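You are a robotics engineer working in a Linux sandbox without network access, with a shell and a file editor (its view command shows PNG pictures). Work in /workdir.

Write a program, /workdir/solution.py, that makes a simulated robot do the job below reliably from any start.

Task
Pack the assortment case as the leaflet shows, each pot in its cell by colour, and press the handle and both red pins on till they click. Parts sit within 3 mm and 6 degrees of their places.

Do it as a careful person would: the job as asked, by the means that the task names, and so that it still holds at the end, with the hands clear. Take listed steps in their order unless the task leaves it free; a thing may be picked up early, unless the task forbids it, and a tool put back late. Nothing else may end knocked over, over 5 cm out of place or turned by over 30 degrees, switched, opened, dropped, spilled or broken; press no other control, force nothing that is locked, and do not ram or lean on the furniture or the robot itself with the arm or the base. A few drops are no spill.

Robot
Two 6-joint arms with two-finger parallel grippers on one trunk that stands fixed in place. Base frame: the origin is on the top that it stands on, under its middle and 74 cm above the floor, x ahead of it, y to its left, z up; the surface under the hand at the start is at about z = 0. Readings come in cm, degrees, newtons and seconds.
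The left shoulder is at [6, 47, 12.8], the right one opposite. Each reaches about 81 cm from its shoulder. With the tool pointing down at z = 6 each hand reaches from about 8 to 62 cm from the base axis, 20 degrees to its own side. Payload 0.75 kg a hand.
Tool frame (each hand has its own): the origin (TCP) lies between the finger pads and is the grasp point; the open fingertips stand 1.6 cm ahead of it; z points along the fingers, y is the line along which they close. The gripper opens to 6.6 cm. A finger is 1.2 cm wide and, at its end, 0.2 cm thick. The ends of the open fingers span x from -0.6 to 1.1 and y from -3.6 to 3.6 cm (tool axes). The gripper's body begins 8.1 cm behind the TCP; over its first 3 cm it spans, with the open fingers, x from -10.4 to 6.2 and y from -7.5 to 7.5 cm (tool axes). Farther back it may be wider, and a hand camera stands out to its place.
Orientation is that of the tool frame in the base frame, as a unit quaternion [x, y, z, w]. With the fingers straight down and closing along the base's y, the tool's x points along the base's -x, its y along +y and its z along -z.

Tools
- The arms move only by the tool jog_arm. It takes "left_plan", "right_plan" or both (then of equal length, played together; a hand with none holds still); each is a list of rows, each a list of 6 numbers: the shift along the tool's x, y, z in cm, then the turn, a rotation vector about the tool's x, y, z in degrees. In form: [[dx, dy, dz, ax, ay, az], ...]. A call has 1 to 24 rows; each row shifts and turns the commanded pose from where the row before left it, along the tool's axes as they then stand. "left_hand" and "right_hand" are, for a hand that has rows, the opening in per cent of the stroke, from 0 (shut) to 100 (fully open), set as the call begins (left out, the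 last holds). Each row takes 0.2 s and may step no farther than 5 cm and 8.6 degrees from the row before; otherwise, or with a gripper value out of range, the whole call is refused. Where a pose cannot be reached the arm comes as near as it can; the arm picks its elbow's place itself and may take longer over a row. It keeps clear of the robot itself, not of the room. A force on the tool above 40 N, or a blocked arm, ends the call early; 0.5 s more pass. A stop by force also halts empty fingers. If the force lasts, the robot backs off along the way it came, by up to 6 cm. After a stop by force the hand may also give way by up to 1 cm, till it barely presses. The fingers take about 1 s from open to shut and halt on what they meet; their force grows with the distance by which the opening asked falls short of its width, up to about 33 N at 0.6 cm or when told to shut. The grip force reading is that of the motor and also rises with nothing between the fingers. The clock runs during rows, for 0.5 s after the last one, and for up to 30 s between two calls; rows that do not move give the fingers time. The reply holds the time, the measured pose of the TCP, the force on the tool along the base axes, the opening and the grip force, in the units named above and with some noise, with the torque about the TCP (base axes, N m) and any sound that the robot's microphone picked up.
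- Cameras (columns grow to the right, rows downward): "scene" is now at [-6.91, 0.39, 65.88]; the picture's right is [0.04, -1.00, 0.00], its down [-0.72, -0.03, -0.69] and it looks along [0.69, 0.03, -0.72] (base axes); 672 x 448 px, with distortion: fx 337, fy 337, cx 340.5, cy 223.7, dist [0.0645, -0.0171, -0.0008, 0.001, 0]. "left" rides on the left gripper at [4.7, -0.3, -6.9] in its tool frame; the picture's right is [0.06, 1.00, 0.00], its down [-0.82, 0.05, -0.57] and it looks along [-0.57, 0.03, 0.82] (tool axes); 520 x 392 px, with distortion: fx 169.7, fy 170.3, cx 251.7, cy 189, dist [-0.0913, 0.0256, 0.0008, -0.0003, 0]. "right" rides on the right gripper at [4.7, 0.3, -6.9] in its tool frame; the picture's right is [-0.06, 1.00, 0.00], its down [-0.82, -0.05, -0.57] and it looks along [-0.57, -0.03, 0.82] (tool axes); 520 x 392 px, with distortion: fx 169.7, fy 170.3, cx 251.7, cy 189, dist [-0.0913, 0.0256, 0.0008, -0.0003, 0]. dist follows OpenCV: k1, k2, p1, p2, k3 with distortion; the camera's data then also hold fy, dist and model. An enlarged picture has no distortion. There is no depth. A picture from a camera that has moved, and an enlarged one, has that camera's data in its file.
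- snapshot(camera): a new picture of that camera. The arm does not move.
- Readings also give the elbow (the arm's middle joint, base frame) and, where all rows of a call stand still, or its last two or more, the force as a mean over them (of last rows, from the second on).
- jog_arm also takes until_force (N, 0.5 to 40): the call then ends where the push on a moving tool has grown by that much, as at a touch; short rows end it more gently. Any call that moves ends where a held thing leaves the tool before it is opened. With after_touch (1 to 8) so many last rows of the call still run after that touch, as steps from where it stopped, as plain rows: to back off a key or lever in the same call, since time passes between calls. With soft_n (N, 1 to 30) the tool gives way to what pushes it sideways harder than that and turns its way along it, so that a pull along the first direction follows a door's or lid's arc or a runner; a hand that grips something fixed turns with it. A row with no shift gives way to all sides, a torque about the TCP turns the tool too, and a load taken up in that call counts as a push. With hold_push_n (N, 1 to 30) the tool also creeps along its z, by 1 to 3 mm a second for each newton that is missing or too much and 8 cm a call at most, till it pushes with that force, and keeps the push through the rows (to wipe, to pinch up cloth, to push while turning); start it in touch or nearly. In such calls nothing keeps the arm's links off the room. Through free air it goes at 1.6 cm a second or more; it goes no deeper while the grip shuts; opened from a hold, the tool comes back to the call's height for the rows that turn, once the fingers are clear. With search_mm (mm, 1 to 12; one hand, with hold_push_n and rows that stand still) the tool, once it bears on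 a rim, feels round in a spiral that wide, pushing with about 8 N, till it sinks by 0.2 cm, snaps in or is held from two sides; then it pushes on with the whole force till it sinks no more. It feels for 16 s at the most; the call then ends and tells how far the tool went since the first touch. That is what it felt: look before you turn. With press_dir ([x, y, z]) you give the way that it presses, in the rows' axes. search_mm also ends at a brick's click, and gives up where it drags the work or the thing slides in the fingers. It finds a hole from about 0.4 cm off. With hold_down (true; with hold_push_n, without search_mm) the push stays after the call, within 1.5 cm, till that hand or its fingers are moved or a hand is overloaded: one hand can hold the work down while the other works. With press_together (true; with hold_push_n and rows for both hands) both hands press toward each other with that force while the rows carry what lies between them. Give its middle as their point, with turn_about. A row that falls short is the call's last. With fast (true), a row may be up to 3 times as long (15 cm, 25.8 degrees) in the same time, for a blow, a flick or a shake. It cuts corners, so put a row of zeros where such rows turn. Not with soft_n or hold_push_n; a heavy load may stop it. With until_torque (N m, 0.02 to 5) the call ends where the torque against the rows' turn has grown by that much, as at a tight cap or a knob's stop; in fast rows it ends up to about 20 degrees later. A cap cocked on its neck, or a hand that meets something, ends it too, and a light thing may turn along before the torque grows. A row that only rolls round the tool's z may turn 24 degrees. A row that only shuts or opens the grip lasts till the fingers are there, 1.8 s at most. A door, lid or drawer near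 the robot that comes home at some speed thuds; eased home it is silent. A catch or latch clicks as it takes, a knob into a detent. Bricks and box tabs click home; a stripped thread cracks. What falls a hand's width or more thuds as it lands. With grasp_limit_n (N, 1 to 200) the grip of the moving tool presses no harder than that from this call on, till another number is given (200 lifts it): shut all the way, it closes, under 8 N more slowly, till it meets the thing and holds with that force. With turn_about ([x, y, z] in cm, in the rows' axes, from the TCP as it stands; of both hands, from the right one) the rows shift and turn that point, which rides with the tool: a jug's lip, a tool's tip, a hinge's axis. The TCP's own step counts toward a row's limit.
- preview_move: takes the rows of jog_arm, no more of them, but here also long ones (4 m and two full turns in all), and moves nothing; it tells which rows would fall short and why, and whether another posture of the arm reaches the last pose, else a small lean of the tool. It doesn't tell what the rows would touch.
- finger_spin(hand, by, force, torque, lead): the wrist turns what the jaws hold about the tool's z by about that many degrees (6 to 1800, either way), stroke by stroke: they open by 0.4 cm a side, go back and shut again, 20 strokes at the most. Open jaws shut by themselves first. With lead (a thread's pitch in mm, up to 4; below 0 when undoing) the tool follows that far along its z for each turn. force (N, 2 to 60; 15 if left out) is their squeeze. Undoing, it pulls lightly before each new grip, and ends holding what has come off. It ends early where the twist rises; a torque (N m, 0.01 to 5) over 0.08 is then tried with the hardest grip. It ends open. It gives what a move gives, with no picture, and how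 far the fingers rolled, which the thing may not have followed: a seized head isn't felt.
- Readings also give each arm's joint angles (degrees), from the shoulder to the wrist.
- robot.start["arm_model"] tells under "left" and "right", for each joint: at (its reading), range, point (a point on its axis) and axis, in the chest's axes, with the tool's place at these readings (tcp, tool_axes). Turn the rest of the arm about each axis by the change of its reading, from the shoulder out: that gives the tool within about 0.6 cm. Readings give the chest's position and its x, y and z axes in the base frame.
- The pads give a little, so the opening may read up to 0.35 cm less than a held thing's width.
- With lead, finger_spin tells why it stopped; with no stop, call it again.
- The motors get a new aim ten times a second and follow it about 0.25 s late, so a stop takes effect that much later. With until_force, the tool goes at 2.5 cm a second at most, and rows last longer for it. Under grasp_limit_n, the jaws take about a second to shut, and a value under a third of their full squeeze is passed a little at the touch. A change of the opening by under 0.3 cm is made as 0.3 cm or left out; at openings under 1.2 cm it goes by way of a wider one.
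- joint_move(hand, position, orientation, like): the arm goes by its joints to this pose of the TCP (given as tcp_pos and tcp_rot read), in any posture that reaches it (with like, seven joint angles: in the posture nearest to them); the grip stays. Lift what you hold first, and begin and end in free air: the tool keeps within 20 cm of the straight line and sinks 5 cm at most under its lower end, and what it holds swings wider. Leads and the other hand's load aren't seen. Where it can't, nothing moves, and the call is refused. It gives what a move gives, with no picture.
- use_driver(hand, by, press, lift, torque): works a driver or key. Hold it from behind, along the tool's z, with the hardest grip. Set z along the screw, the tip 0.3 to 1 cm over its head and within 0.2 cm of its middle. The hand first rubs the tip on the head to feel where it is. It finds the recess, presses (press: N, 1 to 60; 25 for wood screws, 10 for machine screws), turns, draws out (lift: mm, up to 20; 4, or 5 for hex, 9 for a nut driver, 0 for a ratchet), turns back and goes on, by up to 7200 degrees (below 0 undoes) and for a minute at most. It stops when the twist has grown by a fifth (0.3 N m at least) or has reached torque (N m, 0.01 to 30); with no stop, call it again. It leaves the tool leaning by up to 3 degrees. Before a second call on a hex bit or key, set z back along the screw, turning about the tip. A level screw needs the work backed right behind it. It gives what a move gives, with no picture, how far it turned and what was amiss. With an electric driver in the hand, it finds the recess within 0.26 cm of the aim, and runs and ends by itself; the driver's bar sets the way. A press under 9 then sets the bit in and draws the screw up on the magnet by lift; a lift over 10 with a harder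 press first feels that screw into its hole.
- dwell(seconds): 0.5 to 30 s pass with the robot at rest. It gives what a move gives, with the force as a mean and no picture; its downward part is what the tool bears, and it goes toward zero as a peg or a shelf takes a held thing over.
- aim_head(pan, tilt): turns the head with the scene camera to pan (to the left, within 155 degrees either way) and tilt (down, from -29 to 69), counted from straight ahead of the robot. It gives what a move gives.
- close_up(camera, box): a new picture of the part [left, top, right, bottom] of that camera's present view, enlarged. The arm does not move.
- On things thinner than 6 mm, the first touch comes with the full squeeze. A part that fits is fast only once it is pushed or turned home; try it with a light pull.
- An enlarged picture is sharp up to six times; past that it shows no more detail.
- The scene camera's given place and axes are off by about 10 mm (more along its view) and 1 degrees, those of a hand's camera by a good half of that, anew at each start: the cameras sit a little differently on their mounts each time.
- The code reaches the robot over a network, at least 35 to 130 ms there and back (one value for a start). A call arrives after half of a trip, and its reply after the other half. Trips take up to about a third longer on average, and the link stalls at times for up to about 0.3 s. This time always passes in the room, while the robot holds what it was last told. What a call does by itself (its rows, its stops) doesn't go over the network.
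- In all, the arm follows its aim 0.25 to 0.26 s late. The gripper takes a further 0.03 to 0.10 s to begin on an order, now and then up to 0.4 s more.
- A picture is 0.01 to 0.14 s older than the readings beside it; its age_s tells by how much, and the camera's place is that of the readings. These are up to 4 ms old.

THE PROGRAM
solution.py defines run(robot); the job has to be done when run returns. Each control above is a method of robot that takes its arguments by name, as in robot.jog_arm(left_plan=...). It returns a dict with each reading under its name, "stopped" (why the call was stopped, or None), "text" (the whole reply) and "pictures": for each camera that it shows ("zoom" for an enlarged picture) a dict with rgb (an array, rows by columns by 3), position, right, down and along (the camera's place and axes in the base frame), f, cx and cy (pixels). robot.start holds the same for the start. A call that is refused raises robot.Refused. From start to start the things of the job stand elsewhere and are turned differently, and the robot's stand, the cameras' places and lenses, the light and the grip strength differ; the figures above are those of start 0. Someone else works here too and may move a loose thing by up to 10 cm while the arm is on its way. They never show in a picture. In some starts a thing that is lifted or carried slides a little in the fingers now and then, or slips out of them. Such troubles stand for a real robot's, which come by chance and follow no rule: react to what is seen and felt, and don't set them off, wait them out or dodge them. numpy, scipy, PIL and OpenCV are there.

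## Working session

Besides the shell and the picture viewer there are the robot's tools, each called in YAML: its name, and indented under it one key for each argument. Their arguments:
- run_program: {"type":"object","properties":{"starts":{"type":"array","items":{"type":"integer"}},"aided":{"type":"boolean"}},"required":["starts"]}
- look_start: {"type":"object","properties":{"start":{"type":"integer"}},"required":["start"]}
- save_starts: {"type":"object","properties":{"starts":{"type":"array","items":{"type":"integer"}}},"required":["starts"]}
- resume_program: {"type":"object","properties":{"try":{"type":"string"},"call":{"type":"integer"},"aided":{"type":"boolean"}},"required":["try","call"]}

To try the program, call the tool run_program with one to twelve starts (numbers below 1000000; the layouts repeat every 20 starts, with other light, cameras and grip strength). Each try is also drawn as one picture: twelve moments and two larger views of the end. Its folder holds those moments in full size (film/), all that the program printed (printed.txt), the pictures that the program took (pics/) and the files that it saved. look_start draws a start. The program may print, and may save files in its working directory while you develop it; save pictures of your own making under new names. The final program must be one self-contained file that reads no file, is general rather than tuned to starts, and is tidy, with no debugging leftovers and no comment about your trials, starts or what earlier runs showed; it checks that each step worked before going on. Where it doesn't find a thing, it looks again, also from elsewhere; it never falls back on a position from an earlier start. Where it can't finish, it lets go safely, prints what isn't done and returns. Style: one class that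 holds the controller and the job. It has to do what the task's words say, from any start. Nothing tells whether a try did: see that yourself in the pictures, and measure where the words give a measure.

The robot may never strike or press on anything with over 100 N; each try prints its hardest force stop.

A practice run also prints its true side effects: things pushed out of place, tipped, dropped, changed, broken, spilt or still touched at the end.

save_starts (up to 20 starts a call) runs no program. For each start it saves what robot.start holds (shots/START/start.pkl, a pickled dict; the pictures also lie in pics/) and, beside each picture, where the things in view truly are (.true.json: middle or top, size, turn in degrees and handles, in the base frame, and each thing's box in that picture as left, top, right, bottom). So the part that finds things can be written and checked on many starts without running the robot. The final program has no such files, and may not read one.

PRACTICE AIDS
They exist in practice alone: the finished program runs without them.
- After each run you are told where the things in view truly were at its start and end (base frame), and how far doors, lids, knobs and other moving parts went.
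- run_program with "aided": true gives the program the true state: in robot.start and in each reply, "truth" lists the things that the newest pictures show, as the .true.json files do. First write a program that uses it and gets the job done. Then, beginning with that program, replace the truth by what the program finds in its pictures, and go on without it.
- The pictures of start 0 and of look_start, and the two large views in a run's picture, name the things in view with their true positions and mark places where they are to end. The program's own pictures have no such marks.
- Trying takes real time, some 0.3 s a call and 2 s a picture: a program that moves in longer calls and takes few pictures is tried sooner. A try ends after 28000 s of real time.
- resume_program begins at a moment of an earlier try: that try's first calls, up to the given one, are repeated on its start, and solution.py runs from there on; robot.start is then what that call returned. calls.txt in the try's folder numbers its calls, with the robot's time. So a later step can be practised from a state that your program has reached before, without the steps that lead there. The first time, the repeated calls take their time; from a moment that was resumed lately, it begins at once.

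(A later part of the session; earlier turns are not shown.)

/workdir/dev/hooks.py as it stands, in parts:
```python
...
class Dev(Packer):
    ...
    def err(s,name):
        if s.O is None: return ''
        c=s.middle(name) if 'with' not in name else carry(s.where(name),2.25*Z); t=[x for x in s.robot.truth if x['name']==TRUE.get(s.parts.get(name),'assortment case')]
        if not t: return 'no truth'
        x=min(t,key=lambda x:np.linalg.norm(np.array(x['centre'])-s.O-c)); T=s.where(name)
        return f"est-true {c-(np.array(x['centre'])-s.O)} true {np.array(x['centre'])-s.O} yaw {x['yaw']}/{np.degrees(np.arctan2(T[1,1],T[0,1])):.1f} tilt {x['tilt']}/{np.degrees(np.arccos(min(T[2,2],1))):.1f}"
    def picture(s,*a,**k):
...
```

```bash
cd /workdir; for s in 1 2; do echo "#### $s"; sed -n '/=====/,/TROUBLE/p' runs/009_start$s/log.txt | cut -c1-150 | sed 's/ cpu.*//; s/est-true/e/' | grep -v -e settle| head -75; done
```

```text
#### 1
===== handle [0.  0.  3.6] call 53 t 109.1
57 gather: missing ['handle']
59 gather: missing ['handle']
60 travel left [-1.36 34.73 15.59] err [ 0.02  0.02 -0.11] q [-16. -13. 118.  -7.  65.  20.]
61 look left at [-1.48 34.75 15.57] corr 0.16 1.00 marks [381 690]
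62 gather: missing []
     new handle 1 e [-0.11  0.03  0.32] true [-4.6 32.5  1.7] yaw 142.0/141.3 tilt 90/97.1
63 travel left [-7.5 46.5 20. ] err [-0.06 -0.06  0.09] q [  8. -21. 113.   2.  90.  11.]
ROUTE handle 1 5.69 left [ 0.3 -3.6  1.8] [-1.  0.  0.] meet
   meet at [-14.63   6.32  16.86] giver z [ 0.52 -0.44 -0.73] taker z [-0.48  0.55 -0.68] [0.  0.  2.9] [-0.   -0.5  -0.87]
64 grip left 5.2 -> 5.17 0.1
65 travel left [-6.77 35.16  8.3 ] err [-0.03  0.02 -0.1 ] q [-20.  -4. 125.  -4.  68.  24.]
67 look left at [-6.68 35.24  8.15] corr 0.15 0.75 marks [576 920]
      handle 1 [197 268]  e [-0.08 -0.02  0.07] true [-4.6 32.5  1.7] yaw 142.0/141.9 tilt 90/90.3
68 glide left err [-0.02  0.08  0.05] 0.26 F [5.5, -1.3, -0.3] w 5.17
69 look left at [-7.34 34.63  4.85] corr 0.12 0.32 marks [211 420]
      handle 1 [ 92 108]  e [-0.07 -0.07  0.02] true [-4.6 32.5  1.7] yaw 142.0/141.9 tilt 90/90.2
70 glide left err [-0.07  0.04 -0.03] 0.31 F [0.1, -0.9, 2.6] w 5.17
71 grip left 0 -> 3.52 32.8
72 glide left err [-0.1   0.14 -0.1 ] 0.51 F [-0.1, -0.6, -4.5] w 3.52
74 look left at [-7.45 34.73  6.25] corr 0.09 0.10 marks [479 680]
      handle 1 [128 172]  e [-0.02  0.02  0.02] true [-4.7 32.6  5.1] yaw 142.0/142.2 tilt 90/90.6
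ROUTE handle 1 5.53 left [-0.31  3.74  1.8 ] [1.   0.01 0.01] meet
   meet at [-8.74 -9.6  13.87] giver z [ 0.44 -0.31 -0.84] taker z [-0.47  0.72 -0.51] [0.  0.  2.9] [ 0.    0.5  -0.87]
76 travel left [-6.28 -6.74 15.33] err [ 0.16 -0.11  0.07] q [-77.  34.  68.  28.  57.  30.]
78 look left at [-6.23 -6.89 15.51] corr 0.15 0.38 marks [ 834 1174]
      handle 1 [51 76]  e [ 0.02 -0.06  0.03] true [ -7.3 -10.3  14.9] yaw 64.0/63.5 tilt 58/59.3
79 grip right 3.2 -> 3.23 0.1
80 travel right [ -1.62 -17.7   20.44] err [-0.01  0.04 -0.06] q [ 27.  19.  93.  64.  84. -34.]
81 look right at [ -1.63 -17.67  20.4 ] corr 0.02 0.69 marks [366 633]
82 glide right err [-0.06 -0.05 -0.12] 0.42 F [-0.6, -1.1, 0.8] w 3.23
83 look right at [ -3.89 -14.51  17.99] corr 0.12 0.36 marks [333 538]
      handle 1 [64 68]  e [-0.26  0.22 -0.09] true [ -7.3 -10.3  14.9] yaw 64.0/63.9 tilt 58/58.0
84 glide right err [-0.05 -0.05 -0.06] 0.28 F [0.1, -1.0, 1.3] w 3.23
85 look right at [ -5.38 -12.2   16.68] corr 0.05 0.09 marks [312 484]
      handle 1 [56 59]  e [-0.26  0.16 -0.09] true [ -7.3 -10.3  14.9] yaw 64.0/64.2 tilt 58/57.9
86 glide right err [-0.05  0.04  0.02] 0.34 F [-3.2, -4.6, 0.4] w 3.23
87 grip right 0 -> 1.47 33.5
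88 grip left 5.2 -> 5.24 0.0
89 glide left err [ 0.1   0.06 -0.55] 0.90 F [0.2, 1.0, -4.5] w 5.24
91 travel left [-7.5 46.5 20. ] err [0.01 0.03 0.07] q [  7. -21. 114.   2.  89.  10.]
93 look right at [ -6.08 -10.81  15.85] corr 0.05 0.08 marks [ 774 1192]
      handle 1 [139 152]  e [-0.02  0.01  0.08] true [ -7.3 -10.3  14.9] yaw 64.0/63.9 tilt 58/58.6
ROUTE handle 1 1.14 right [-0.04  0.15  2.57] [ 0.01  0.49 -0.87] final
95 travel right [12.73  0.1  11.39] err [-0.09  0.1   0.28] q [ 46.  57.  34.  22.  69. -48.]
97 look right at [12.7   0.24 11.65] corr 0.08 0.28 marks [363 570]
      handle 1 [ 86 100]  e [ 0.05  0.01 -0.02] true [12.7  0.2 10.1] yaw 90.0/88.8 tilt 1/3.5
      lid 1 [185 271]  e [ 0.01  0.   -0.08] true [12.8  0.   3.2] yaw -90.0/90.0 tilt 0/0.7
99 look right at [12.7   0.25 11.64] corr 0.01 0.09 marks [614 923]
      lid 1 [175 249]  e [ 0.01  0.   -0.08] true [12.8  0.   3.2] yaw -90.0/90.0 tilt 0/0.7
100 glide right err [-0.04 -0.04  0.21] 0.58 F [-0.2, 1.4, 2.0] w 1.47
102 look right at [12.81 -0.03  9.38] corr 0.07 0.13 marks [418 671]
      handle 1 [ 97 112]  e [ 0.   -0.02 -0.01] true [12.8  0.   7.8] yaw 90.0/90.0 tilt 2/1.2
      lid 1 [143 230]  e [ 0.02  0.01 -0.07] true [12.8  0.   3.2] yaw -90.0/90.0 tilt 0/0.7
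105 glide right err [0.14 0.13 0.23] 0.32 F [5.1, 3.3, 8.2] w 1.47
106 bear 2 moved [-0.04 -0.01  0.01] F [9.1, 8.3, 3.6] w 1.47 
107 bear 5 moved [-0.01 -0.07 -0.03] F [-3.2, -1.7, 9.0] w 1.47 
107 lowered to [0.14 0.11 0.56]
108 bear 9 moved [-0.02  0.01 -0.01] F [-1.0, 0.6, 12.7] w 1.47 
109 bear 14 moved [-0.02  0.03 -0.04] F [2.0, 5.5, 17.5] w 1.5 
   110 jog_arm stopped None ['heard: snap']
110 bear 19 moved [-0.02 -0.   -0.11] F [-0.8, 2.3, 24.9] w 1.52 
111 bear 24 moved [ 0.01 -0.13 -0.43] F [4.3, 9.1, 25.0] w 1.47 
112 bear 29 moved [ 0.05 -0.34 -1.  ] F [3.3, 8.7, 26.2] w 1.21 
   113 jog_arm stopped stopped in row 5 (right hand): the force on the tool passed its limit at 42 N (the readings are from after the stop); the comma
113 bear 33 moved [ 0.01 -0.02 -0.02] F [0.4, 0.8, 1.7] w 1.21 
   114 jog_arm stopped None ['stops so far: 1, the hardest at 42 N']
   115 jog_arm stopped None ['stops so far: 1, the hardest at 42 N']
117 look right at [12.94 -0.34  6.33] corr 0.10 0.18 marks [340 657]
      handle 1 [ 14 110] UNSEEN e [ 0.41 -0.71 -1.52] true [12.8  0.1  6.3] yaw 91.0/91.5 tilt 0/13.7
119 look right at [12.95 -0.34  6.33] corr 0.01 0.01 marks [334 645]
      handle 1 [ 24 119] UNSEEN e [ 0.41 -0.71 -1.52] true [12.8  0.1  6.3] yaw 91.0/91.5 tilt 0/13.6
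119 !!!! TROUBLE the handle 1 is not where it should be
#### 2
===== handle [0.  0.  3.6] call 54 t 112.0
58 gather: missing ['handle']
60 gather: missing ['handle']
61 travel left [-1.36 34.73 15.59] err [ 0.09 -0.07 -0.  ] q [-22. -27. 127.  -7.  65.   8.]
62 look left at [-1.52 34.64 15.65] corr 0.25 0.81 marks [574 742]
63 gather: missing []
     new handle 1 e [-0.17 -0.25 -0.43] true [-9.3 29.   1.8] yaw -93.0/-93.0 tilt 180/179.5
64 travel left [-3.5 46.5 20. ] err [-0.03  0.06 -0.31] q [ 10. -25. 117.  -1.  88.   7.]
ROUTE handle 1 6.60 left [0.  3.4 2.2] [0. 0. 1.] meet
   meet at [-7.35 -5.8  15.93] giver z [-0.82 -0.51 -0.26] taker z [ 0.85  0.52 -0.09] [0.  0.  2.9] [-0.   -0.34 -0.94]
65 grip left 3.2 -> 3.25 0.1
67 travel left [-9.7  25.09  6.78] err [ 0.02  0.09 -0.12] q [-63.  -7. 130.   0.  55.  27.]
69 look left at [-9.66 25.16  6.54] corr 0.12 0.42 marks [422 536]
      handle 1 [122 165]  e [-0.06 -0.09 -0.1 ] true [-9.3 29.   1.8] yaw -93.0/-92.9 tilt 180/178.1
70 glide left err [0.08 0.02 0.03] 0.36 F [-0.3, -1.0, 2.8] w 3.25
71 look left at [-9.5  25.3   4.09] corr 0.05 0.15 marks [301 383]
      handle 1 [ 93 104]  e [-0.08 -0.12 -0.14] true [-9.3 29.   1.8] yaw -93.0/-92.9 tilt 180/177.8
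72 glide left err [-0.    0.   -0.02] 0.26 F [0.9, -0.7, 3.2] w 3.25
73 grip left 0 -> 1.51 33.6
74 glide left err [ 0.02  0.09 -0.01] 0.60 F [0.6, 0.9, -4.3] w 1.51
76 look left at [-9.64 25.38  5.6 ] corr 0.01 0.17 marks [306 379]
      handle 1 [ 84 107]  e [-0.06 -0.24 -0.23] true [-9.4 29.1  5.3] yaw -93.0/-93.1 tilt 180/179.1
ROUTE handle 1 6.24 left [0.   3.25 2.12] [-0.01  0.03  1.  ] meet
   meet at [-3.67 -7.14 16.66] giver z [-0.84 -0.45 -0.31] taker z [0.92 0.39 0.01] [0.  0.  2.9] [-0.   -0.34 -0.94]
78 travel left [-6.3  -7.26 19.31] err [-0.08  0.08  0.46] q [-55.  47.  58. -71.  89. 123.]
80 look left at [-6.32 -7.13 19.68] corr 0.12 0.23 marks [731 876]
      handle 1 [61 70]  e [ 0.05 -0.06 -0.05] true [-5.2 -7.8 16.5] yaw 163.0/162.9 tilt 110/110.1
81 grip right 3.2 -> 3.22 0.0
84 travel right [-15.09 -12.16  16.11] err [0.01 0.2  0.03] q [114.  29. 113. -93.  92. 125.]
85 look right at [-14.91 -11.96  15.85] corr 0.34 0.87 marks [283 424]
86 glide right err [-0.08  0.1  -0.06] 0.29 F [-0.4, -0.7, -3.9] w 3.22
87 look right at [-11.07 -10.3   16.18] corr 0.06 0.13 marks [271 412]
      handle 1 [1 1] UNSEEN e [ 0.05 -0.04 -0.04] true [-5.2 -7.8 16.5] yaw 163.0/162.8 tilt 110/110.0
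89 look right at [-11.13 -10.31  16.17] corr 0.06 0.07 marks [ 951 1244]
      handle 1 [31 41]  e [-0.05 -0.04  0.11] true [-5.2 -7.8 16.5] yaw 163.0/163.3 tilt 110/110.2
90 glide right err [-0.03  0.01 -0.05] 0.27 F [0.2, -3.0, -1.2] w 3.22
91 look right at [-8.6  -9.34 16.39] corr 0.03 0.08 marks [257 382]
      handle 1 [0 0] UNSEEN e [-0.05 -0.04  0.11] true [-5.2 -7.8 16.5] yaw 163.0/163.3 tilt 110/110.2
93 look right at [-8.6  -9.32 16.44] corr 0.05 0.13 marks [ 854 1111]
      handle 1 [40 79]  e [-0.7  -0.15  0.37] true [-5.2 -7.8 16.5] yaw 163.0/155.2 tilt 110/104.2
94 glide right err [ 0.02  0.04 -0.13] 0.19 F [0.0, -0.7, -4.3] w 3.22
95 grip right 0 -> 1.51 32.6
96 grip left 3.2 -> 3.19 0.1
97 glide left err [-0.01 -0.02  0.22] 0.64 F [-6.1, 6.4, -0.3] w 3.19
99 travel left [-3.5 46.5 20. ] err [-0.05  0.05  0.1 ] q [ 10. -26. 116.  -1.  88.   7.]
101 look right at [-7.42 -8.65 16.98] corr 0.08 0.27 marks [ 873 1111]
      handle 1 [44 56]  e [-0.78  0.04  0.51] true [-5.1 -7.8 16.5] yaw 164.0/159.2 tilt 110/105.6
ROUTE handle 1 0.81 right [ 0.2  -0.12  2.88] [-0.01 -0.36 -0.93] final
103 travel right [12.68 -0.36 11.49] err [-0.14  0.01  0.49] q [ 53.  50.  44.  11.  69. 141.]
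105 look right at [12.62 -0.36 11.98] corr 0.08 0.32 marks [493 652]
      handle 1 [ 96 115]  e [-0.    0.01 -0.01] true [12.6  0.8  9.9] yaw -89.0/-88.4 tilt 5/4.1
      lid 1 [229 303]  e [ 0.05  0.01 -0.1 ] true [12.8  0.   3.2] yaw -90.0/90.1 tilt 0/0.1
107 look right at [12.61 -0.37 11.99] corr 0.02 0.05 marks [ 862 1067]
      lid 1 [208 277]  e [ 0.06  0.01 -0.09] true [12.8  0.   3.2] yaw -90.0/90.2 tilt 0/0.2
108 glide right err [-0.11 -0.09 -0.24] 0.33 F [6.6, 10.4, -0.1] w 1.48
110 look right at [12.79 -1.37  9.3 ] corr 0.06 0.22 marks [551 726]
      handle 1 [103 121]  e [-0.01 -0.03 -0.  ] true [12.8  0.   7.3] yaw -90.0/-90.1 tilt 1/0.5
      lid 1 [194 219]  e [ 0.07  0.01 -0.09] true [12.8  0.   3.2] yaw -90.0/90.2 tilt 0/0.4
113 glide right err [0.06 0.13 0.33] 0.45 F [1.0, 0.4, 2.7] w 1.48
114 bear 2 moved [-0.06 -0.04 -0.07] F [-1.2, -1.1, 5.6] w 1.48 
115 bear 5 moved [-0.01 -0.   -0.01] F [3.2, 4.9, 8.5] w 1.48 
115 lowered to [0.1  0.15 0.44]
   116 jog_arm stopped None ['heard: snap']
116 bear 9 moved [ 0.02 -0.02 -0.1 ] F [2.6, 3.4, 9.9] w 1.51 
117 bear 14 moved [-0. -0. -0.] F [4.2, 6.8, 17.4] w 1.51 
118 bear 19 moved [-0.02  0.   -0.  ] F [2.9, 6.2, 21.6] w 1.51 
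119 bear 24 moved [-0.01 -0.01 -0.01] F [5.3, 9.2, 24.8] w 1.54 
120 bear 29 moved [-0.02 -0.01 -0.02] F [0.6, 5.3, 29.9] w 1.54 
121 bear 33 moved [-0.1  -0.9  -1.59] F [6.3, 9.5, 25.4] w 1.28 
125 look right at [12.73 -2.2   6.69] corr 0.09 0.10 marks [400 589]
      handle 1 [43 98] UNSEEN e [ 0.22 -0.75 -1.72] true [12.6 -0.3  6.3] yaw -90.0/-87.8 tilt 0/6.8
127 look right at [12.73 -2.21  6.7 ] corr 0.01 0.03 marks [399 580]
      handle 1 [ 88 104]  e [ 0.12 -0.03 -0.19] true [12.6 -0.3  6.3] yaw -90.0/-89.6 tilt 0/1.8
127 !!!! TROUBLE the handle 1 does not click
```

```bash
cd /workdir; ls -la . src dev runs; wc -l src/*.py dev/*.py; cat build.sh
```

```text
.:
total 132
drwxr-xr-x  8 agent agent  4096 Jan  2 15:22 .
drwxr-xr-x 22 root  root   4096 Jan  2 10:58 ..
-rwxr-xr-x  1 agent agent   323 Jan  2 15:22 build.sh
drwxr-xr-x  3 agent agent  4096 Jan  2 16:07 dev
drwxr-xr-x  2 agent agent  4096 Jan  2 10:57 pics
drwxr-xr-x 20 agent agent  4096 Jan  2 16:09 runs
drwxr-xr-x 22 agent agent  4096 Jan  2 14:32 shots
-rw-r--r--  1 agent agent 95906 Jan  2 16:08 solution.py
drwxr-xr-x  2 agent agent  4096 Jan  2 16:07 src
drwxr-xr-x  3 agent agent  4096 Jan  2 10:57 start0

dev:
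total 204
drwxr-xr-x 3 agent agent  4096 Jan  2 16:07 .
drwxr-xr-x 8 agent agent  4096 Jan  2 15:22 ..
drwxr-xr-x 2 agent agent  4096 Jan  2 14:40 __pycache__
-rw-r--r-- 1 agent agent  2119 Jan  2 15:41 b1.py
-rw-r--r-- 1 agent agent  4007 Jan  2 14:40 base.py
-rw-r--r-- 1 agent agent  1857 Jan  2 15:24 e1.py
-rw-r--r-- 1 agent agent   663 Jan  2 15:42 e2.py
-rw-r--r-- 1 agent agent   265 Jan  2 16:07 e3.py
-rw-r--r-- 1 agent agent  7673 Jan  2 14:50 geom.py
-rw-r--r-- 1 agent agent  6428 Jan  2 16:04 hooks.py
-rw-r--r-- 1 agent agent   983 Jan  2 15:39 lag.py
-rw-r--r-- 1 agent agent   489 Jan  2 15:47 m.py
-rw-r--r-- 1 agent agent  2389 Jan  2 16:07 mock.py
-rw-r--r-- 1 agent agent   574 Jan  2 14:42 mont.py
-rw-r--r-- 1 agent agent  1242 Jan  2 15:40 n1.py
-rw-r--r-- 1 agent agent  2095 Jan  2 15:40 n2.py
-rw-r--r-- 1 agent agent  2489 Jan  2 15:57 off.py
-rw-r--r-- 1 agent agent 89213 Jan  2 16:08 packer.py
-rw-r--r-- 1 agent agent  3644 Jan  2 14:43 rough.py
-rw-r--r-- 1 agent agent   772 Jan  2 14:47 t1.py
-rw-r--r-- 1 agent agent  1674 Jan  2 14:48 t2.py
-rw-r--r-- 1 agent agent  2222 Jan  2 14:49 t3.py
-rw-r--r-- 1 agent agent  1554 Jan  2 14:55 t4.py
-rw-r--r-- 1 agent agent  1810 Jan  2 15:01 t5.py
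-rw-r--r-- 1 agent agent  1606 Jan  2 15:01 t6.py
-rw-r--r-- 1 agent agent  1746 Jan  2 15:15 t7.py
-rw-r--r-- 1 agent agent   670 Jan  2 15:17 t8.py
-rw-r--r-- 1 agent agent  1229 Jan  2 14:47 vis.py

runs:
total 80
drwxr-xr-x 20 agent agent 4096 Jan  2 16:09 .
drwxr-xr-x  8 agent agent 4096 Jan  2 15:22 ..
drwxr-xr-x  4 agent agent 4096 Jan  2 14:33 002_start0
drwxr-xr-x  4 agent agent 4096 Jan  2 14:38 003_start0
drwxr-xr-x  4 agent agent 4096 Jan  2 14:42 004_start0
drwxr-xr-x  4 agent agent 4096 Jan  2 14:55 005_start1
drwxr-xr-x  4 agent agent 4096 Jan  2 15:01 006_start3
drwxr-xr-x  5 agent agent 4096 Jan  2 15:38 007_start0
drwxr-xr-x  4 agent agent 4096 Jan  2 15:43 008_start1
drwxr-xr-x  4 agent agent 4096 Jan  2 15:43 008_start14
drwxr-xr-x  4 agent agent 4096 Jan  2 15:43 008_start2
drwxr-xr-x  4 agent agent 4096 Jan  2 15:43 008_start3
drwxr-xr-x  4 agent agent 4096 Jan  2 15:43 008_start5
drwxr-xr-x  4 agent agent 4096 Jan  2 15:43 008_start7
drwxr-xr-x  4 agent agent 4096 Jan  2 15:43 008_start8
drwxr-xr-x  4 agent agent 4096 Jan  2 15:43 008_start9
drwxr-xr-x  5 agent agent 4096 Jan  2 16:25 009_start0
drwxr-xr-x  5 agent agent 4096 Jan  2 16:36 009_start1
drwxr-xr-x  5 agent agent 4096 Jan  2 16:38 009_start2
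drwxr-xr-x  5 agent agent 4096 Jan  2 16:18 009_start9

src:
total 112
drwxr-xr-x 2 agent agent  4096 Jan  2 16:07 .
drwxr-xr-x 8 agent agent  4096 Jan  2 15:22 ..
-rw-r--r-- 1 agent agent  5472 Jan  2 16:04 10_head.py
-rw-r--r-- 1 agent agent  9294 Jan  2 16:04 15_kit.py
-rw-r--r-- 1 agent agent 10502 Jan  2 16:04 20_arm.py
-rw-r--r-- 1 agent agent 16159 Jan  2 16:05 30_vision.py
-rw-r--r-- 1 agent agent  7526 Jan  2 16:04 40_look.py
-rw-r--r-- 1 agent agent 11255 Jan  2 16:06 45_search.py
-rw-r--r-- 1 agent agent 13254 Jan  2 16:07 50_plan.py
-rw-r--r-- 1 agent agent 12413 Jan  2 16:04 60_hands.py
-rw-r--r-- 1 agent agent  3338 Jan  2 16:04 70_job.py
   145 src/10_head.py
   153 src/15_kit.py
   189 src/20_arm.py
   253 src/30_vision.py
   135 src/40_look.py
   174 src/45_search.py
   216 src/50_plan.py
   268 src/60_hands.py
    67 src/70_job.py
    31 dev/b1.py
    77 dev/base.py
    28 dev/e1.py
    12 dev/e2.py
     7 dev/e3.py
   115 dev/geom.py
    90 dev/hooks.py
    16 dev/lag.py
     9 dev/m.py
    36 dev/mock.py
    11 dev/mont.py
    18 dev/n1.py
    38 dev/n2.py
    43 dev/off.py
  1600 dev/packer.py
    33 dev/rough.py
    13 dev/t1.py
    31 dev/t2.py
    35 dev/t3.py
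    24 dev/t4.py
    26 dev/t5.py
    25 dev/t6.py
    35 dev/t7.py
    10 dev/t8.py
    24 dev/vis.py
  3987 total
#!/bin/bash
# build.sh final | build.sh <dev file with run()>
cd /workdir
cat src/[1-8]*.py > dev/packer.py
if [ "$1" = final ]; then cat src/[1-9]*.py > solution.py; else cat dev/packer.py dev/hooks.py dev/$1.py > solution.py; fi
python3 -c "import ast;ast.parse(open('/workdir/solution.py').read())" && wc -l solution.py
```

```bash
cd /workdir; cat src/10_head.py src/15_kit.py
```

```text
"""Packs the assortment case: dividers, pots, handle, lid and locking pins.

Lengths are in cm.  Poses are 4x4 matrices in the kit frame, whose origin lies on the table
under the middle of the case, with x toward the leaflet, y to the left and z up.  The program
keeps a model of the kit and of both arms, and fits its edges to every picture that it takes.
"""
import itertools
from collections import Counter, namedtuple

import cv2
import numpy as np
from scipy.linalg import block_diag
from scipy.spatial.transform import Rotation

X, Y, Z = np.eye(3)
HANDS = ("left", "right")
SIDES = (-1, 1)


def turn(vector):
    return cv2.Rodrigues(np.asarray(vector, float))[0]


def about(axis, degrees):
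    return turn(np.asarray(axis, float) * np.radians(degrees))


def pose(position=(0, 0, 0), rotation=None):
    T = np.eye(4)
    T[:3, 3] = position
    if rotation is not None:
        T[:3, :3] = rotation
    return T


def inverse(T):
    return pose(-T[:3, :3].T @ T[:3, 3], T[:3, :3].T)


def carry(T, points):
    return np.asarray(points, float) @ T[:3, :3].T + T[:3, 3]


def raised(T, height):
    return pose(height * Z) @ T


def backed(T, distance):
    """Tool poses drawn back from a grasp, as steeply as the gap between the fingers allows."""
    T = np.array(T)
    T[..., :3, 3] += distance * unit(Z - T[..., 2, 1, None] * T[..., :3, 1])
    return T


def nudge(twist):
    return pose(twist[:3], turn(twist[3:]))


def gap(A, B):
    """The shift and turn, in A's axes, that lead from pose A to pose B."""
    D = inverse(A) @ B
    return np.r_[D[:3, 3], Rotation.from_matrix(D[:3, :3]).as_rotvec()]


def apart(A, B):
    """How far two poses lie apart, in cm and in degrees."""
    twist = gap(A, B)
    return np.linalg.norm(twist[:3]), np.degrees(np.linalg.norm(twist[3:]))


def unit(v):
    v = np.asarray(v, float)
    return v / np.maximum(np.linalg.norm(v, axis=-1, keepdims=True), 1e-12)


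def spread(shift, degrees):
    """A square root of a pose's covariance, from standard deviations along and about its axes."""
    return np.diag(np.r_[np.ones(3) * shift, np.radians(np.ones(3) * degrees)])


def widen(root, more):
    return np.linalg.cholesky(root @ root.T + more @ more.T)


def hinge(axis, angle, length):
    """Poses that turn about y or z by the given angles and then step along the new z."""
    T = np.zeros(np.shape(angle) + (4, 4)) + np.eye(4)
    i, j = (2, 0) if axis == 1 else (0, 1)
    T[..., i, i] = T[..., j, j] = np.cos(angle)
    T[..., j, i], T[..., i, j] = np.sin(angle), -np.sin(angle)
    T[..., :3, 3] = length * T[..., :3, 2]
    return T


def tone(rgb):
    """Log colour as brightness, which counts for less, and two parts of hue."""
    return np.log(rgb + 12) @ np.float32([[0.14, 0.14, 0.14], [0.707, 0, -0.707], [-0.408, 0.816, -0.408]]).T


def box(xs, ys, zs, material, rounding=0.0):
    corners = list(itertools.product(sorted(xs), sorted(ys), sorted(zs)))
    return "block", np.array(corners, float), material, rounding


def rod(x, y, zs, radius, material, rounding=0.0):
    return "rod", np.array([x, y, *zs, radius], float), material, rounding


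def wedge(first, second, side, material):
    """A block between two sections (z, least x, most x, inner y, outer y) of a finger."""
    corners = [(s[i], side * s[j], s[0]) for i in (1, 2) for j in (3, 4) for s in (first, second)]
    return "block", np.array(corners, float), material, 0.0


# Typical colours.  "blind" stands for surfaces whose outline or look is not known well.
COLOURS = {
    "table": (165, 170, 168), "board": (195, 152, 100), "rack": (112, 80, 54),
    "case": (108, 114, 122), "hole": (30, 32, 36), "white": (215, 212, 200),
    "black": (42, 43, 44), "glass": (150, 165, 168), "jar": (85, 85, 80),
    "red": (200, 45, 40), "yellow": (215, 170, 30), "green": (40, 125, 75), "blue": (35, 90, 175),
    "blind": (60, 60, 60),
}
MATERIALS = list(COLOURS)
PALETTE = np.array(list(COLOURS.values()), float)
GLASS, JAR, BLIND = (MATERIALS.index(name) for name in ("glass", "jar", "blind"))
CAPS = ("red", "yellow", "green", "blue")

# The arm.  Joints: waist, shoulder, elbow, forearm roll, wrist bend, tool roll.
JOINT_AXES = (2, 1, 1, 2, 1, 2)
JOINT_LIMITS = np.radians([(-150, -50, 20, -125, 18, -168), (150, 78, 155, 125, 121, 168)])
STIFFNESS = np.degrees([0.6, 4.6, 3.7, 0.3, 1.0, 0.15])   # N m per radian
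FRICTION = np.radians([0.25, 0.55, 0.35, 0.2, 0.1, 0.25])  # how far a moving joint trails its command
# Unknowns of an arm's true pose: base, joint offsets, flex per N m, tool, and a part that is local.
ARM_DOUBT = np.r_[1.8, 1.8, 0.4, np.radians([0.5, 0.5, 1.5]), np.radians([1, 1, 1, 2.5, 2.5, 2.5]),
                  np.radians([0.001, 0.08, 0.12, 0.6, 0.6, 0.001]), 0.2, 0.2, 0.2, np.radians([0.5] * 3),
                  np.radians([0.1, 0.12, 0.12, 0.2, 0.2, 0.2])]
DOWN = np.diag([-1.0, 1.0, -1.0])
FULL_OPENING = 6.6
GAPE = 1.6    # how much wider than a part the fingers come down on it
DETOUR = 4.0  # what a change of grasp costs, next to awkward postures
PAD = np.array([0.27, 0.0, 0.8])  # the middle of the fingers' gripping faces, in the tool frame
FINGER = np.array([(1.5, -0.22, 0.78, 0.0, 0.17), (-2.0, -1.6, 1.4, 0.25, 1.8),
                   (-5.0, -3.0, 2.7, 0.35, 2.8), (-8.1, -2.9, 2.2, 0.0, 3.1)])
HAND_BODY = [box((-3, 6.2), (-7.5, 7.5), (-11.8, -8.1), "blind"), box((-10.4, -3), (-3, 3), (-14.5, -8.1), "blind"),
             box((-3.2, 3.2), (-3.2, 3.2), (-22, -11.8), "blind")]

# The kit.  Long parts have their length along their own y, and every part has its foot at z = 0.
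FLOOR, RIM, LUG, CELL, PIN_HOLE = 1.3, 3.9, 3.35, 4.9, 11.4
BOARD = [box((-7.2, 18.8), (-36, 36), (0, 0.9), "board"), box((14.9, 16.7), (15.25, 35.75), (0.9, 2), "rack"),
         box((0.4, 11.2), (19, 30), (0.9, 2), "rack"), box((-0.8, 16.4), (-32.9, -16.1), (0.9, 1.8), "rack"),
         box((-5.8, -3.6), (-28.75, -20.25), (0.9, 3), "rack")]
CASE = [box((-5.1, 5.1), (-10, 10), (0.9, FLOOR), "case")]
for s in SIDES:
    BOARD += [box((t * 3.9, t * 6.1), (s * 10.2, s * 11), (0.9, 1.5), "rack", 0.08) for t in SIDES]
    BOARD += [box((-6.1, -5.3), (s * 8.8, s * 10.2), (0.9, 1.5), "rack", 0.08),
              rod(-4.2, 24.5 + s * 3.6, (0.9, 1.5), 0.35, "rack")]
    CASE += [box((s * 5.2, s * 4.92), (-10.1, 10.1), (0.9, RIM), "case", 0.1),
             box((-5.2, 5.2), (s * 10.1, s * 9.82), (0.9, RIM), "case", 0.1),
             box((-1.3, 1.3), (s * 10.1, s * 12.5), (0.9, LUG), "case"),
             rod(0, s * PIN_HOLE, (LUG - 0.02, LUG + 0.005), 0.33, "hole")]
    CASE += [box((t * 0.3, t * 0.45), (s * 9.82, s * 9.42), (1, 3.6), "case") for t in SIDES]
    CASE += [box((s * 4.92, s * 4.52), (y + t * 0.3, y + t * 0.45), (1, 3.6), "case")
             for t in SIDES for y in (-CELL, 0, CELL)]
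ACROSS = about(Z, 90)
POCKETS = [pose((x, y, 1.1)) for x in (1.4, 7.8, 14.2) for y in (-18.3, -24.5, -30.7)]
CELLS = [pose((x, y, FLOOR)) for x in (2.48, -2.48) for y in (7.38, 2.45, -2.45, -7.38)]
# The leaflet, about the middle of its view from above: x runs up the sheet and z out of it.
LEAFLET = [box((-5, 25), (-11.3, 31.3), (-1, 0.3), "blind")]
LEAFLET_LEAN, LEAFLET_HEIGHT = about(Y, -62.5), 4.35
LEAFLET_DISCS = np.array([(x, y) for x in (1.55, -1.55) for y in (4.57, 1.52, -1.52, -4.57)])
# The next bench place, which the hands keep out of.
NEIGHBOUR = [box((-6.4, 15.6), (-110, -42.9), (0, 0.9), "board"), box((-6.4, 15.6), (-110, -44.8), (0.9, 3), "blind"),
             ("block", np.array([(x + z / 2, y, z) for x in (20, 22) for y in (-95, -47.5) for z in (0, 27)]), "blind", 0.0)]

# A grasp is "final" if the part can be fitted with it.  A part looks the same after any of its "turns"
# about z; "anchor" and "area" are the middle and size of the patch that has its colour; "homes" are its
# places in the racks, and "rests" the ways in which it lies about.
Grasp = namedtuple("Grasp", "pose width cost final")
Kind = namedtuple("Kind", "solids colour anchor area turns grasps homes rests")
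# A site is a pose in a named frame.  A route takes a part to a site, by way of a meeting of the hands or not.
Site = namedtuple("Site", "frame pose")
Route = namedtuple("Route", "cost hand grasp pick meeting site final")


def grasps(closing, points, pitches, width, final=False):
    """Tool poses on a part: the pads at each point, closing along x or z, pitched about that line."""
    square = ACROSS @ DOWN if closing is X else np.column_stack([-Y, Z, -X])
    return [Grasp(pose(point, about(closing, pitch) @ square @ about(Z, flip)) @ pose(-PAD), width,
                  0.1 * abs(point[1]), final) for point in points for pitch in pitches for flip in (0, 180)]


def divider(length, notches, solid, notched, offsets, homes):
    ends = [-length / 2] + [y + s * 0.24 for y in notches for s in SIDES] + [length / 2]
    solids = [box((-0.15, 0.15), (ends[0], ends[-1]), solid, "white")]
    solids += [box((-0.15, 0.15), ys, notched, "white") for ys in zip(ends[::2], ends[1::2])]
    holds = grasps(X, [(0, y, 1.95) for y in offsets], range(-36, 37, 12), 0.3, final=True)
    holds += grasps(Z, [(0.62, s * (length / 2 - 1.8), 1.2) for s in SIDES], [0], 2.4)
    return Kind(solids, "white", 1.2 * Z, 2 * length, 2, holds, homes, [pose(0.15 * Z, about(Y, 90)), pose()])


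def pot(colour):
    solids = [rod(0, 0, (3.7, 5), 1.64, colour, 0.06), rod(0, 0, (0, 3.7), 1.57, "glass"),
              rod(0, 0, (0.4, 3.7), 1.25, "jar")]
    holds = grasps(X, [4.35 * Z], range(0, 41, 10), 3.3, final=True) + grasps(X, [4.35 * Z], (50, 60), 3.3)
    holds += grasps(X, [1.9 * Z], (75, 90, 105, 120, 160), 3.15)
    rests = [pose(), pose(1.55 * Z, about(Y, 88)), pose(1.55 * Z, about(Y, 78)), pose(5 * Z, DOWN)]
    return Kind(solids, colour, 4.35 * Z, 6, 24, holds, POCKETS, rests)


def handle_solids(z):
    legs = [rod(0, s * 3.6, (z, z + 2.2), 0.78, "black") for s in SIDES]
    return legs + [box((-0.8, 0.8), (-4.5, 4.5), (z + 2.2, z + 3.6), "black", 0.25)]


def handle():
    holds = grasps(X, [2.9 * Z], range(0, 31, 10), 1.6, final=True) + grasps(X, [(0, 3.4, 2.2)], (180, 200, 220), 1.6)
    for s in SIDES:
        holds += grasps(Z, [(0.3, s * 3.6, 1.8)], (0, s * 15, s * 30), 3.6)
    rests = [pose(), pose(0.8 * Z, about(Y, 90)), pose(1.5 * Z, about(Y, 115)), pose(3.6 * Z, DOWN)]
    return Kind(handle_solids(0), "black", 2.5 * Z, 22, 2, holds, [pose((-4.2, 24.5, 0.9))], rests)


def lid(with_handle):
    solids = [box((-5.55, 5.55), (-10.45, 10.45), (0, 3.6), "glass", 0.1)]
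    solids += [box((-1.3, 1.3), (s * 10.45, s * 12.5), (0, 0.5), "glass") for s in SIDES]
    if with_handle:
        holds = grasps(X, [6.5 * Z], range(0, 31, 10), 1.6, final=True)
        return Kind(solids + handle_solids(3.6), "black", 6.1 * Z, 22, 2, holds, [], [pose()])
    solids += [rod(0, s * 3.6, (3.6, 4.5), 0.4, "case", 0.06) for s in SIDES]
    return Kind(solids, "case", np.array([0, 3.6, 4.1]), 0.9, 2, [], [pose((12.8, 0, 0.9))], [pose()])


def pin():
    solids = [rod(0, 0, (2.35, 6.4), 0.6, "red", 0.15), rod(0, 0, (1.9, 2.35), 0.75, "red"),
              rod(0, 0, (0, 1.9), 0.3, "red")]
    holds = grasps(X, [5.8 * Z], range(0, 41, 10), 1.2, final=True) + grasps(X, [(0, -0.25, 3.1)], (90, 105, 120), 1.2)
    return Kind(solids, "red", 3.8 * Z, 6, 24, holds, [pose((-4.7, y, 1.2)) for y in (-21.7, -27.3)],
                [pose(0.7 * Z, about(Y, 90)), pose()])


KINDS = {
    "long divider": divider(19.5, (-CELL, 0, CELL), (0, 1.2), (1.2, 2.4), (0, 2.45), [pose((15.8, 25.5, 1.1))]),
    "short divider": divider(9.7, (0,), (1.2, 2.4), (0, 1.2), (2, 3),
                             [pose((5.8, y, 1.1), ACROSS) for y in (20.5, 24.5, 28.5)]),
    **{f"{colour} pot": pot(colour) for colour in CAPS}, "pin": pin(),
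    "handle": handle(), "lid": lid(False), "lid with handle": lid(True),
}


class Trouble(Exception):
    """A step did not go as it should."""


class Packer:
    """The controller of both arms, and the packing job."""

    def __init__(self, robot):
        self.robot, self.random = robot, np.random.default_rng(0)
        self.frames, self.shapes, self.doubt, self.parts, self.lenses = {}, {}, {}, {}, {}
        self.shoulder, self.lengths, self.q, self.opening = {}, {}, {}, {}
        self.errors = {hand: np.zeros(30) for hand in HANDS}
        self.error_doubt = {hand: np.diag(ARM_DOUBT ** 2) for hand in HANDS}
        self.last_seen = {hand: np.zeros(6) for hand in HANDS}
        self.lag = {hand: np.tile([0.0, 0.55, 1.0], (6, 1)) for hand in HANDS}
        self.lag_doubt = {hand: np.array([np.diag([0.4 * f, 0.2, 0.3]) ** 2 for f in FRICTION]) for hand in HANDS}
        self.held, self.grasp, self.clicked = dict.fromkeys(HANDS), {}, False
        self.kit, self.seated = Counter(), {}
        self.place("base", pose())
        self.place("table", pose(), None, [box((-100, 100), (-200, 200), (-5, 0), "table")])
        self.place("head post", pose(), "base", [rod(-2.5, 0, (0, 3), 5.5, "blind"), rod(-5, 0, (3, 40), 3, "blind")])
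        for hand in HANDS:
            self.build_arm(hand)
        self.note(robot.start)
        self.command = {hand: self.resting_command(hand) for hand in HANDS}
        self.in_step = dict.fromkeys(HANDS, False)
        for camera, view in robot.start["pictures"].items():
            self.lenses[camera] = view["f"], np.array([view["cx"], view["cy"]]), np.array(view["rgb"].shape[1::-1])
        self.mount = {hand: inverse(self.where(hand)) @ self.camera_pose(robot.start["pictures"][hand]) for hand in HANDS}
        for hand in HANDS:
            self.place(f"{hand} camera", self.mount[hand], hand, [box((-1, 1), (-1, 1), (-2, 0.2), "blind")])

    def build_arm(self, hand):
        model = self.robot.start["arm_model"][hand]
        points = np.array([model["point"][k] for k in (1, 3, 5)] + [model["tcp"]])
        upper, fore, tool = np.linalg.norm(np.diff(points, axis=0), axis=1)
        self.lengths[hand] = 0, upper, fore, 0, 0, tool
        self.shoulder[hand] = points[0] + self.robot.start["chest position"][2] * Z
        self.place(f"{hand} stand", pose(self.shoulder[hand] * (1, 1, 0)), "base",
                   [rod(0, 0, (0, 3), 13, "blind"), rod(0, 0, (3, 18), 8.5, "blind")])
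        self.place(f"{hand} upper arm", pose(), None, [rod(-2, 0, (-upper, 3), 6, "blind")])
        self.place(f"{hand} forearm", pose(), None, [rod(0, 0, (-fore, 2), 3.8, "blind")])
        self.place(hand, pose(), None, HAND_BODY)
        for side in SIDES:
            self.place(f"{hand} finger {side}", pose(), hand, [
                wedge(FINGER[0], FINGER[1], side, "black"),
                wedge((-1.7, -1.5, 1.4, 0.15, 2.0), (-3.8, -2.6, 2.2, 0.3, 3.6), side, "blind"),
                wedge((-3.8, -2.6, 2.2, 0.3, 3.6), (-8.1, -3.0, 2.4, 0.3, 3.8), side, "blind")])
```

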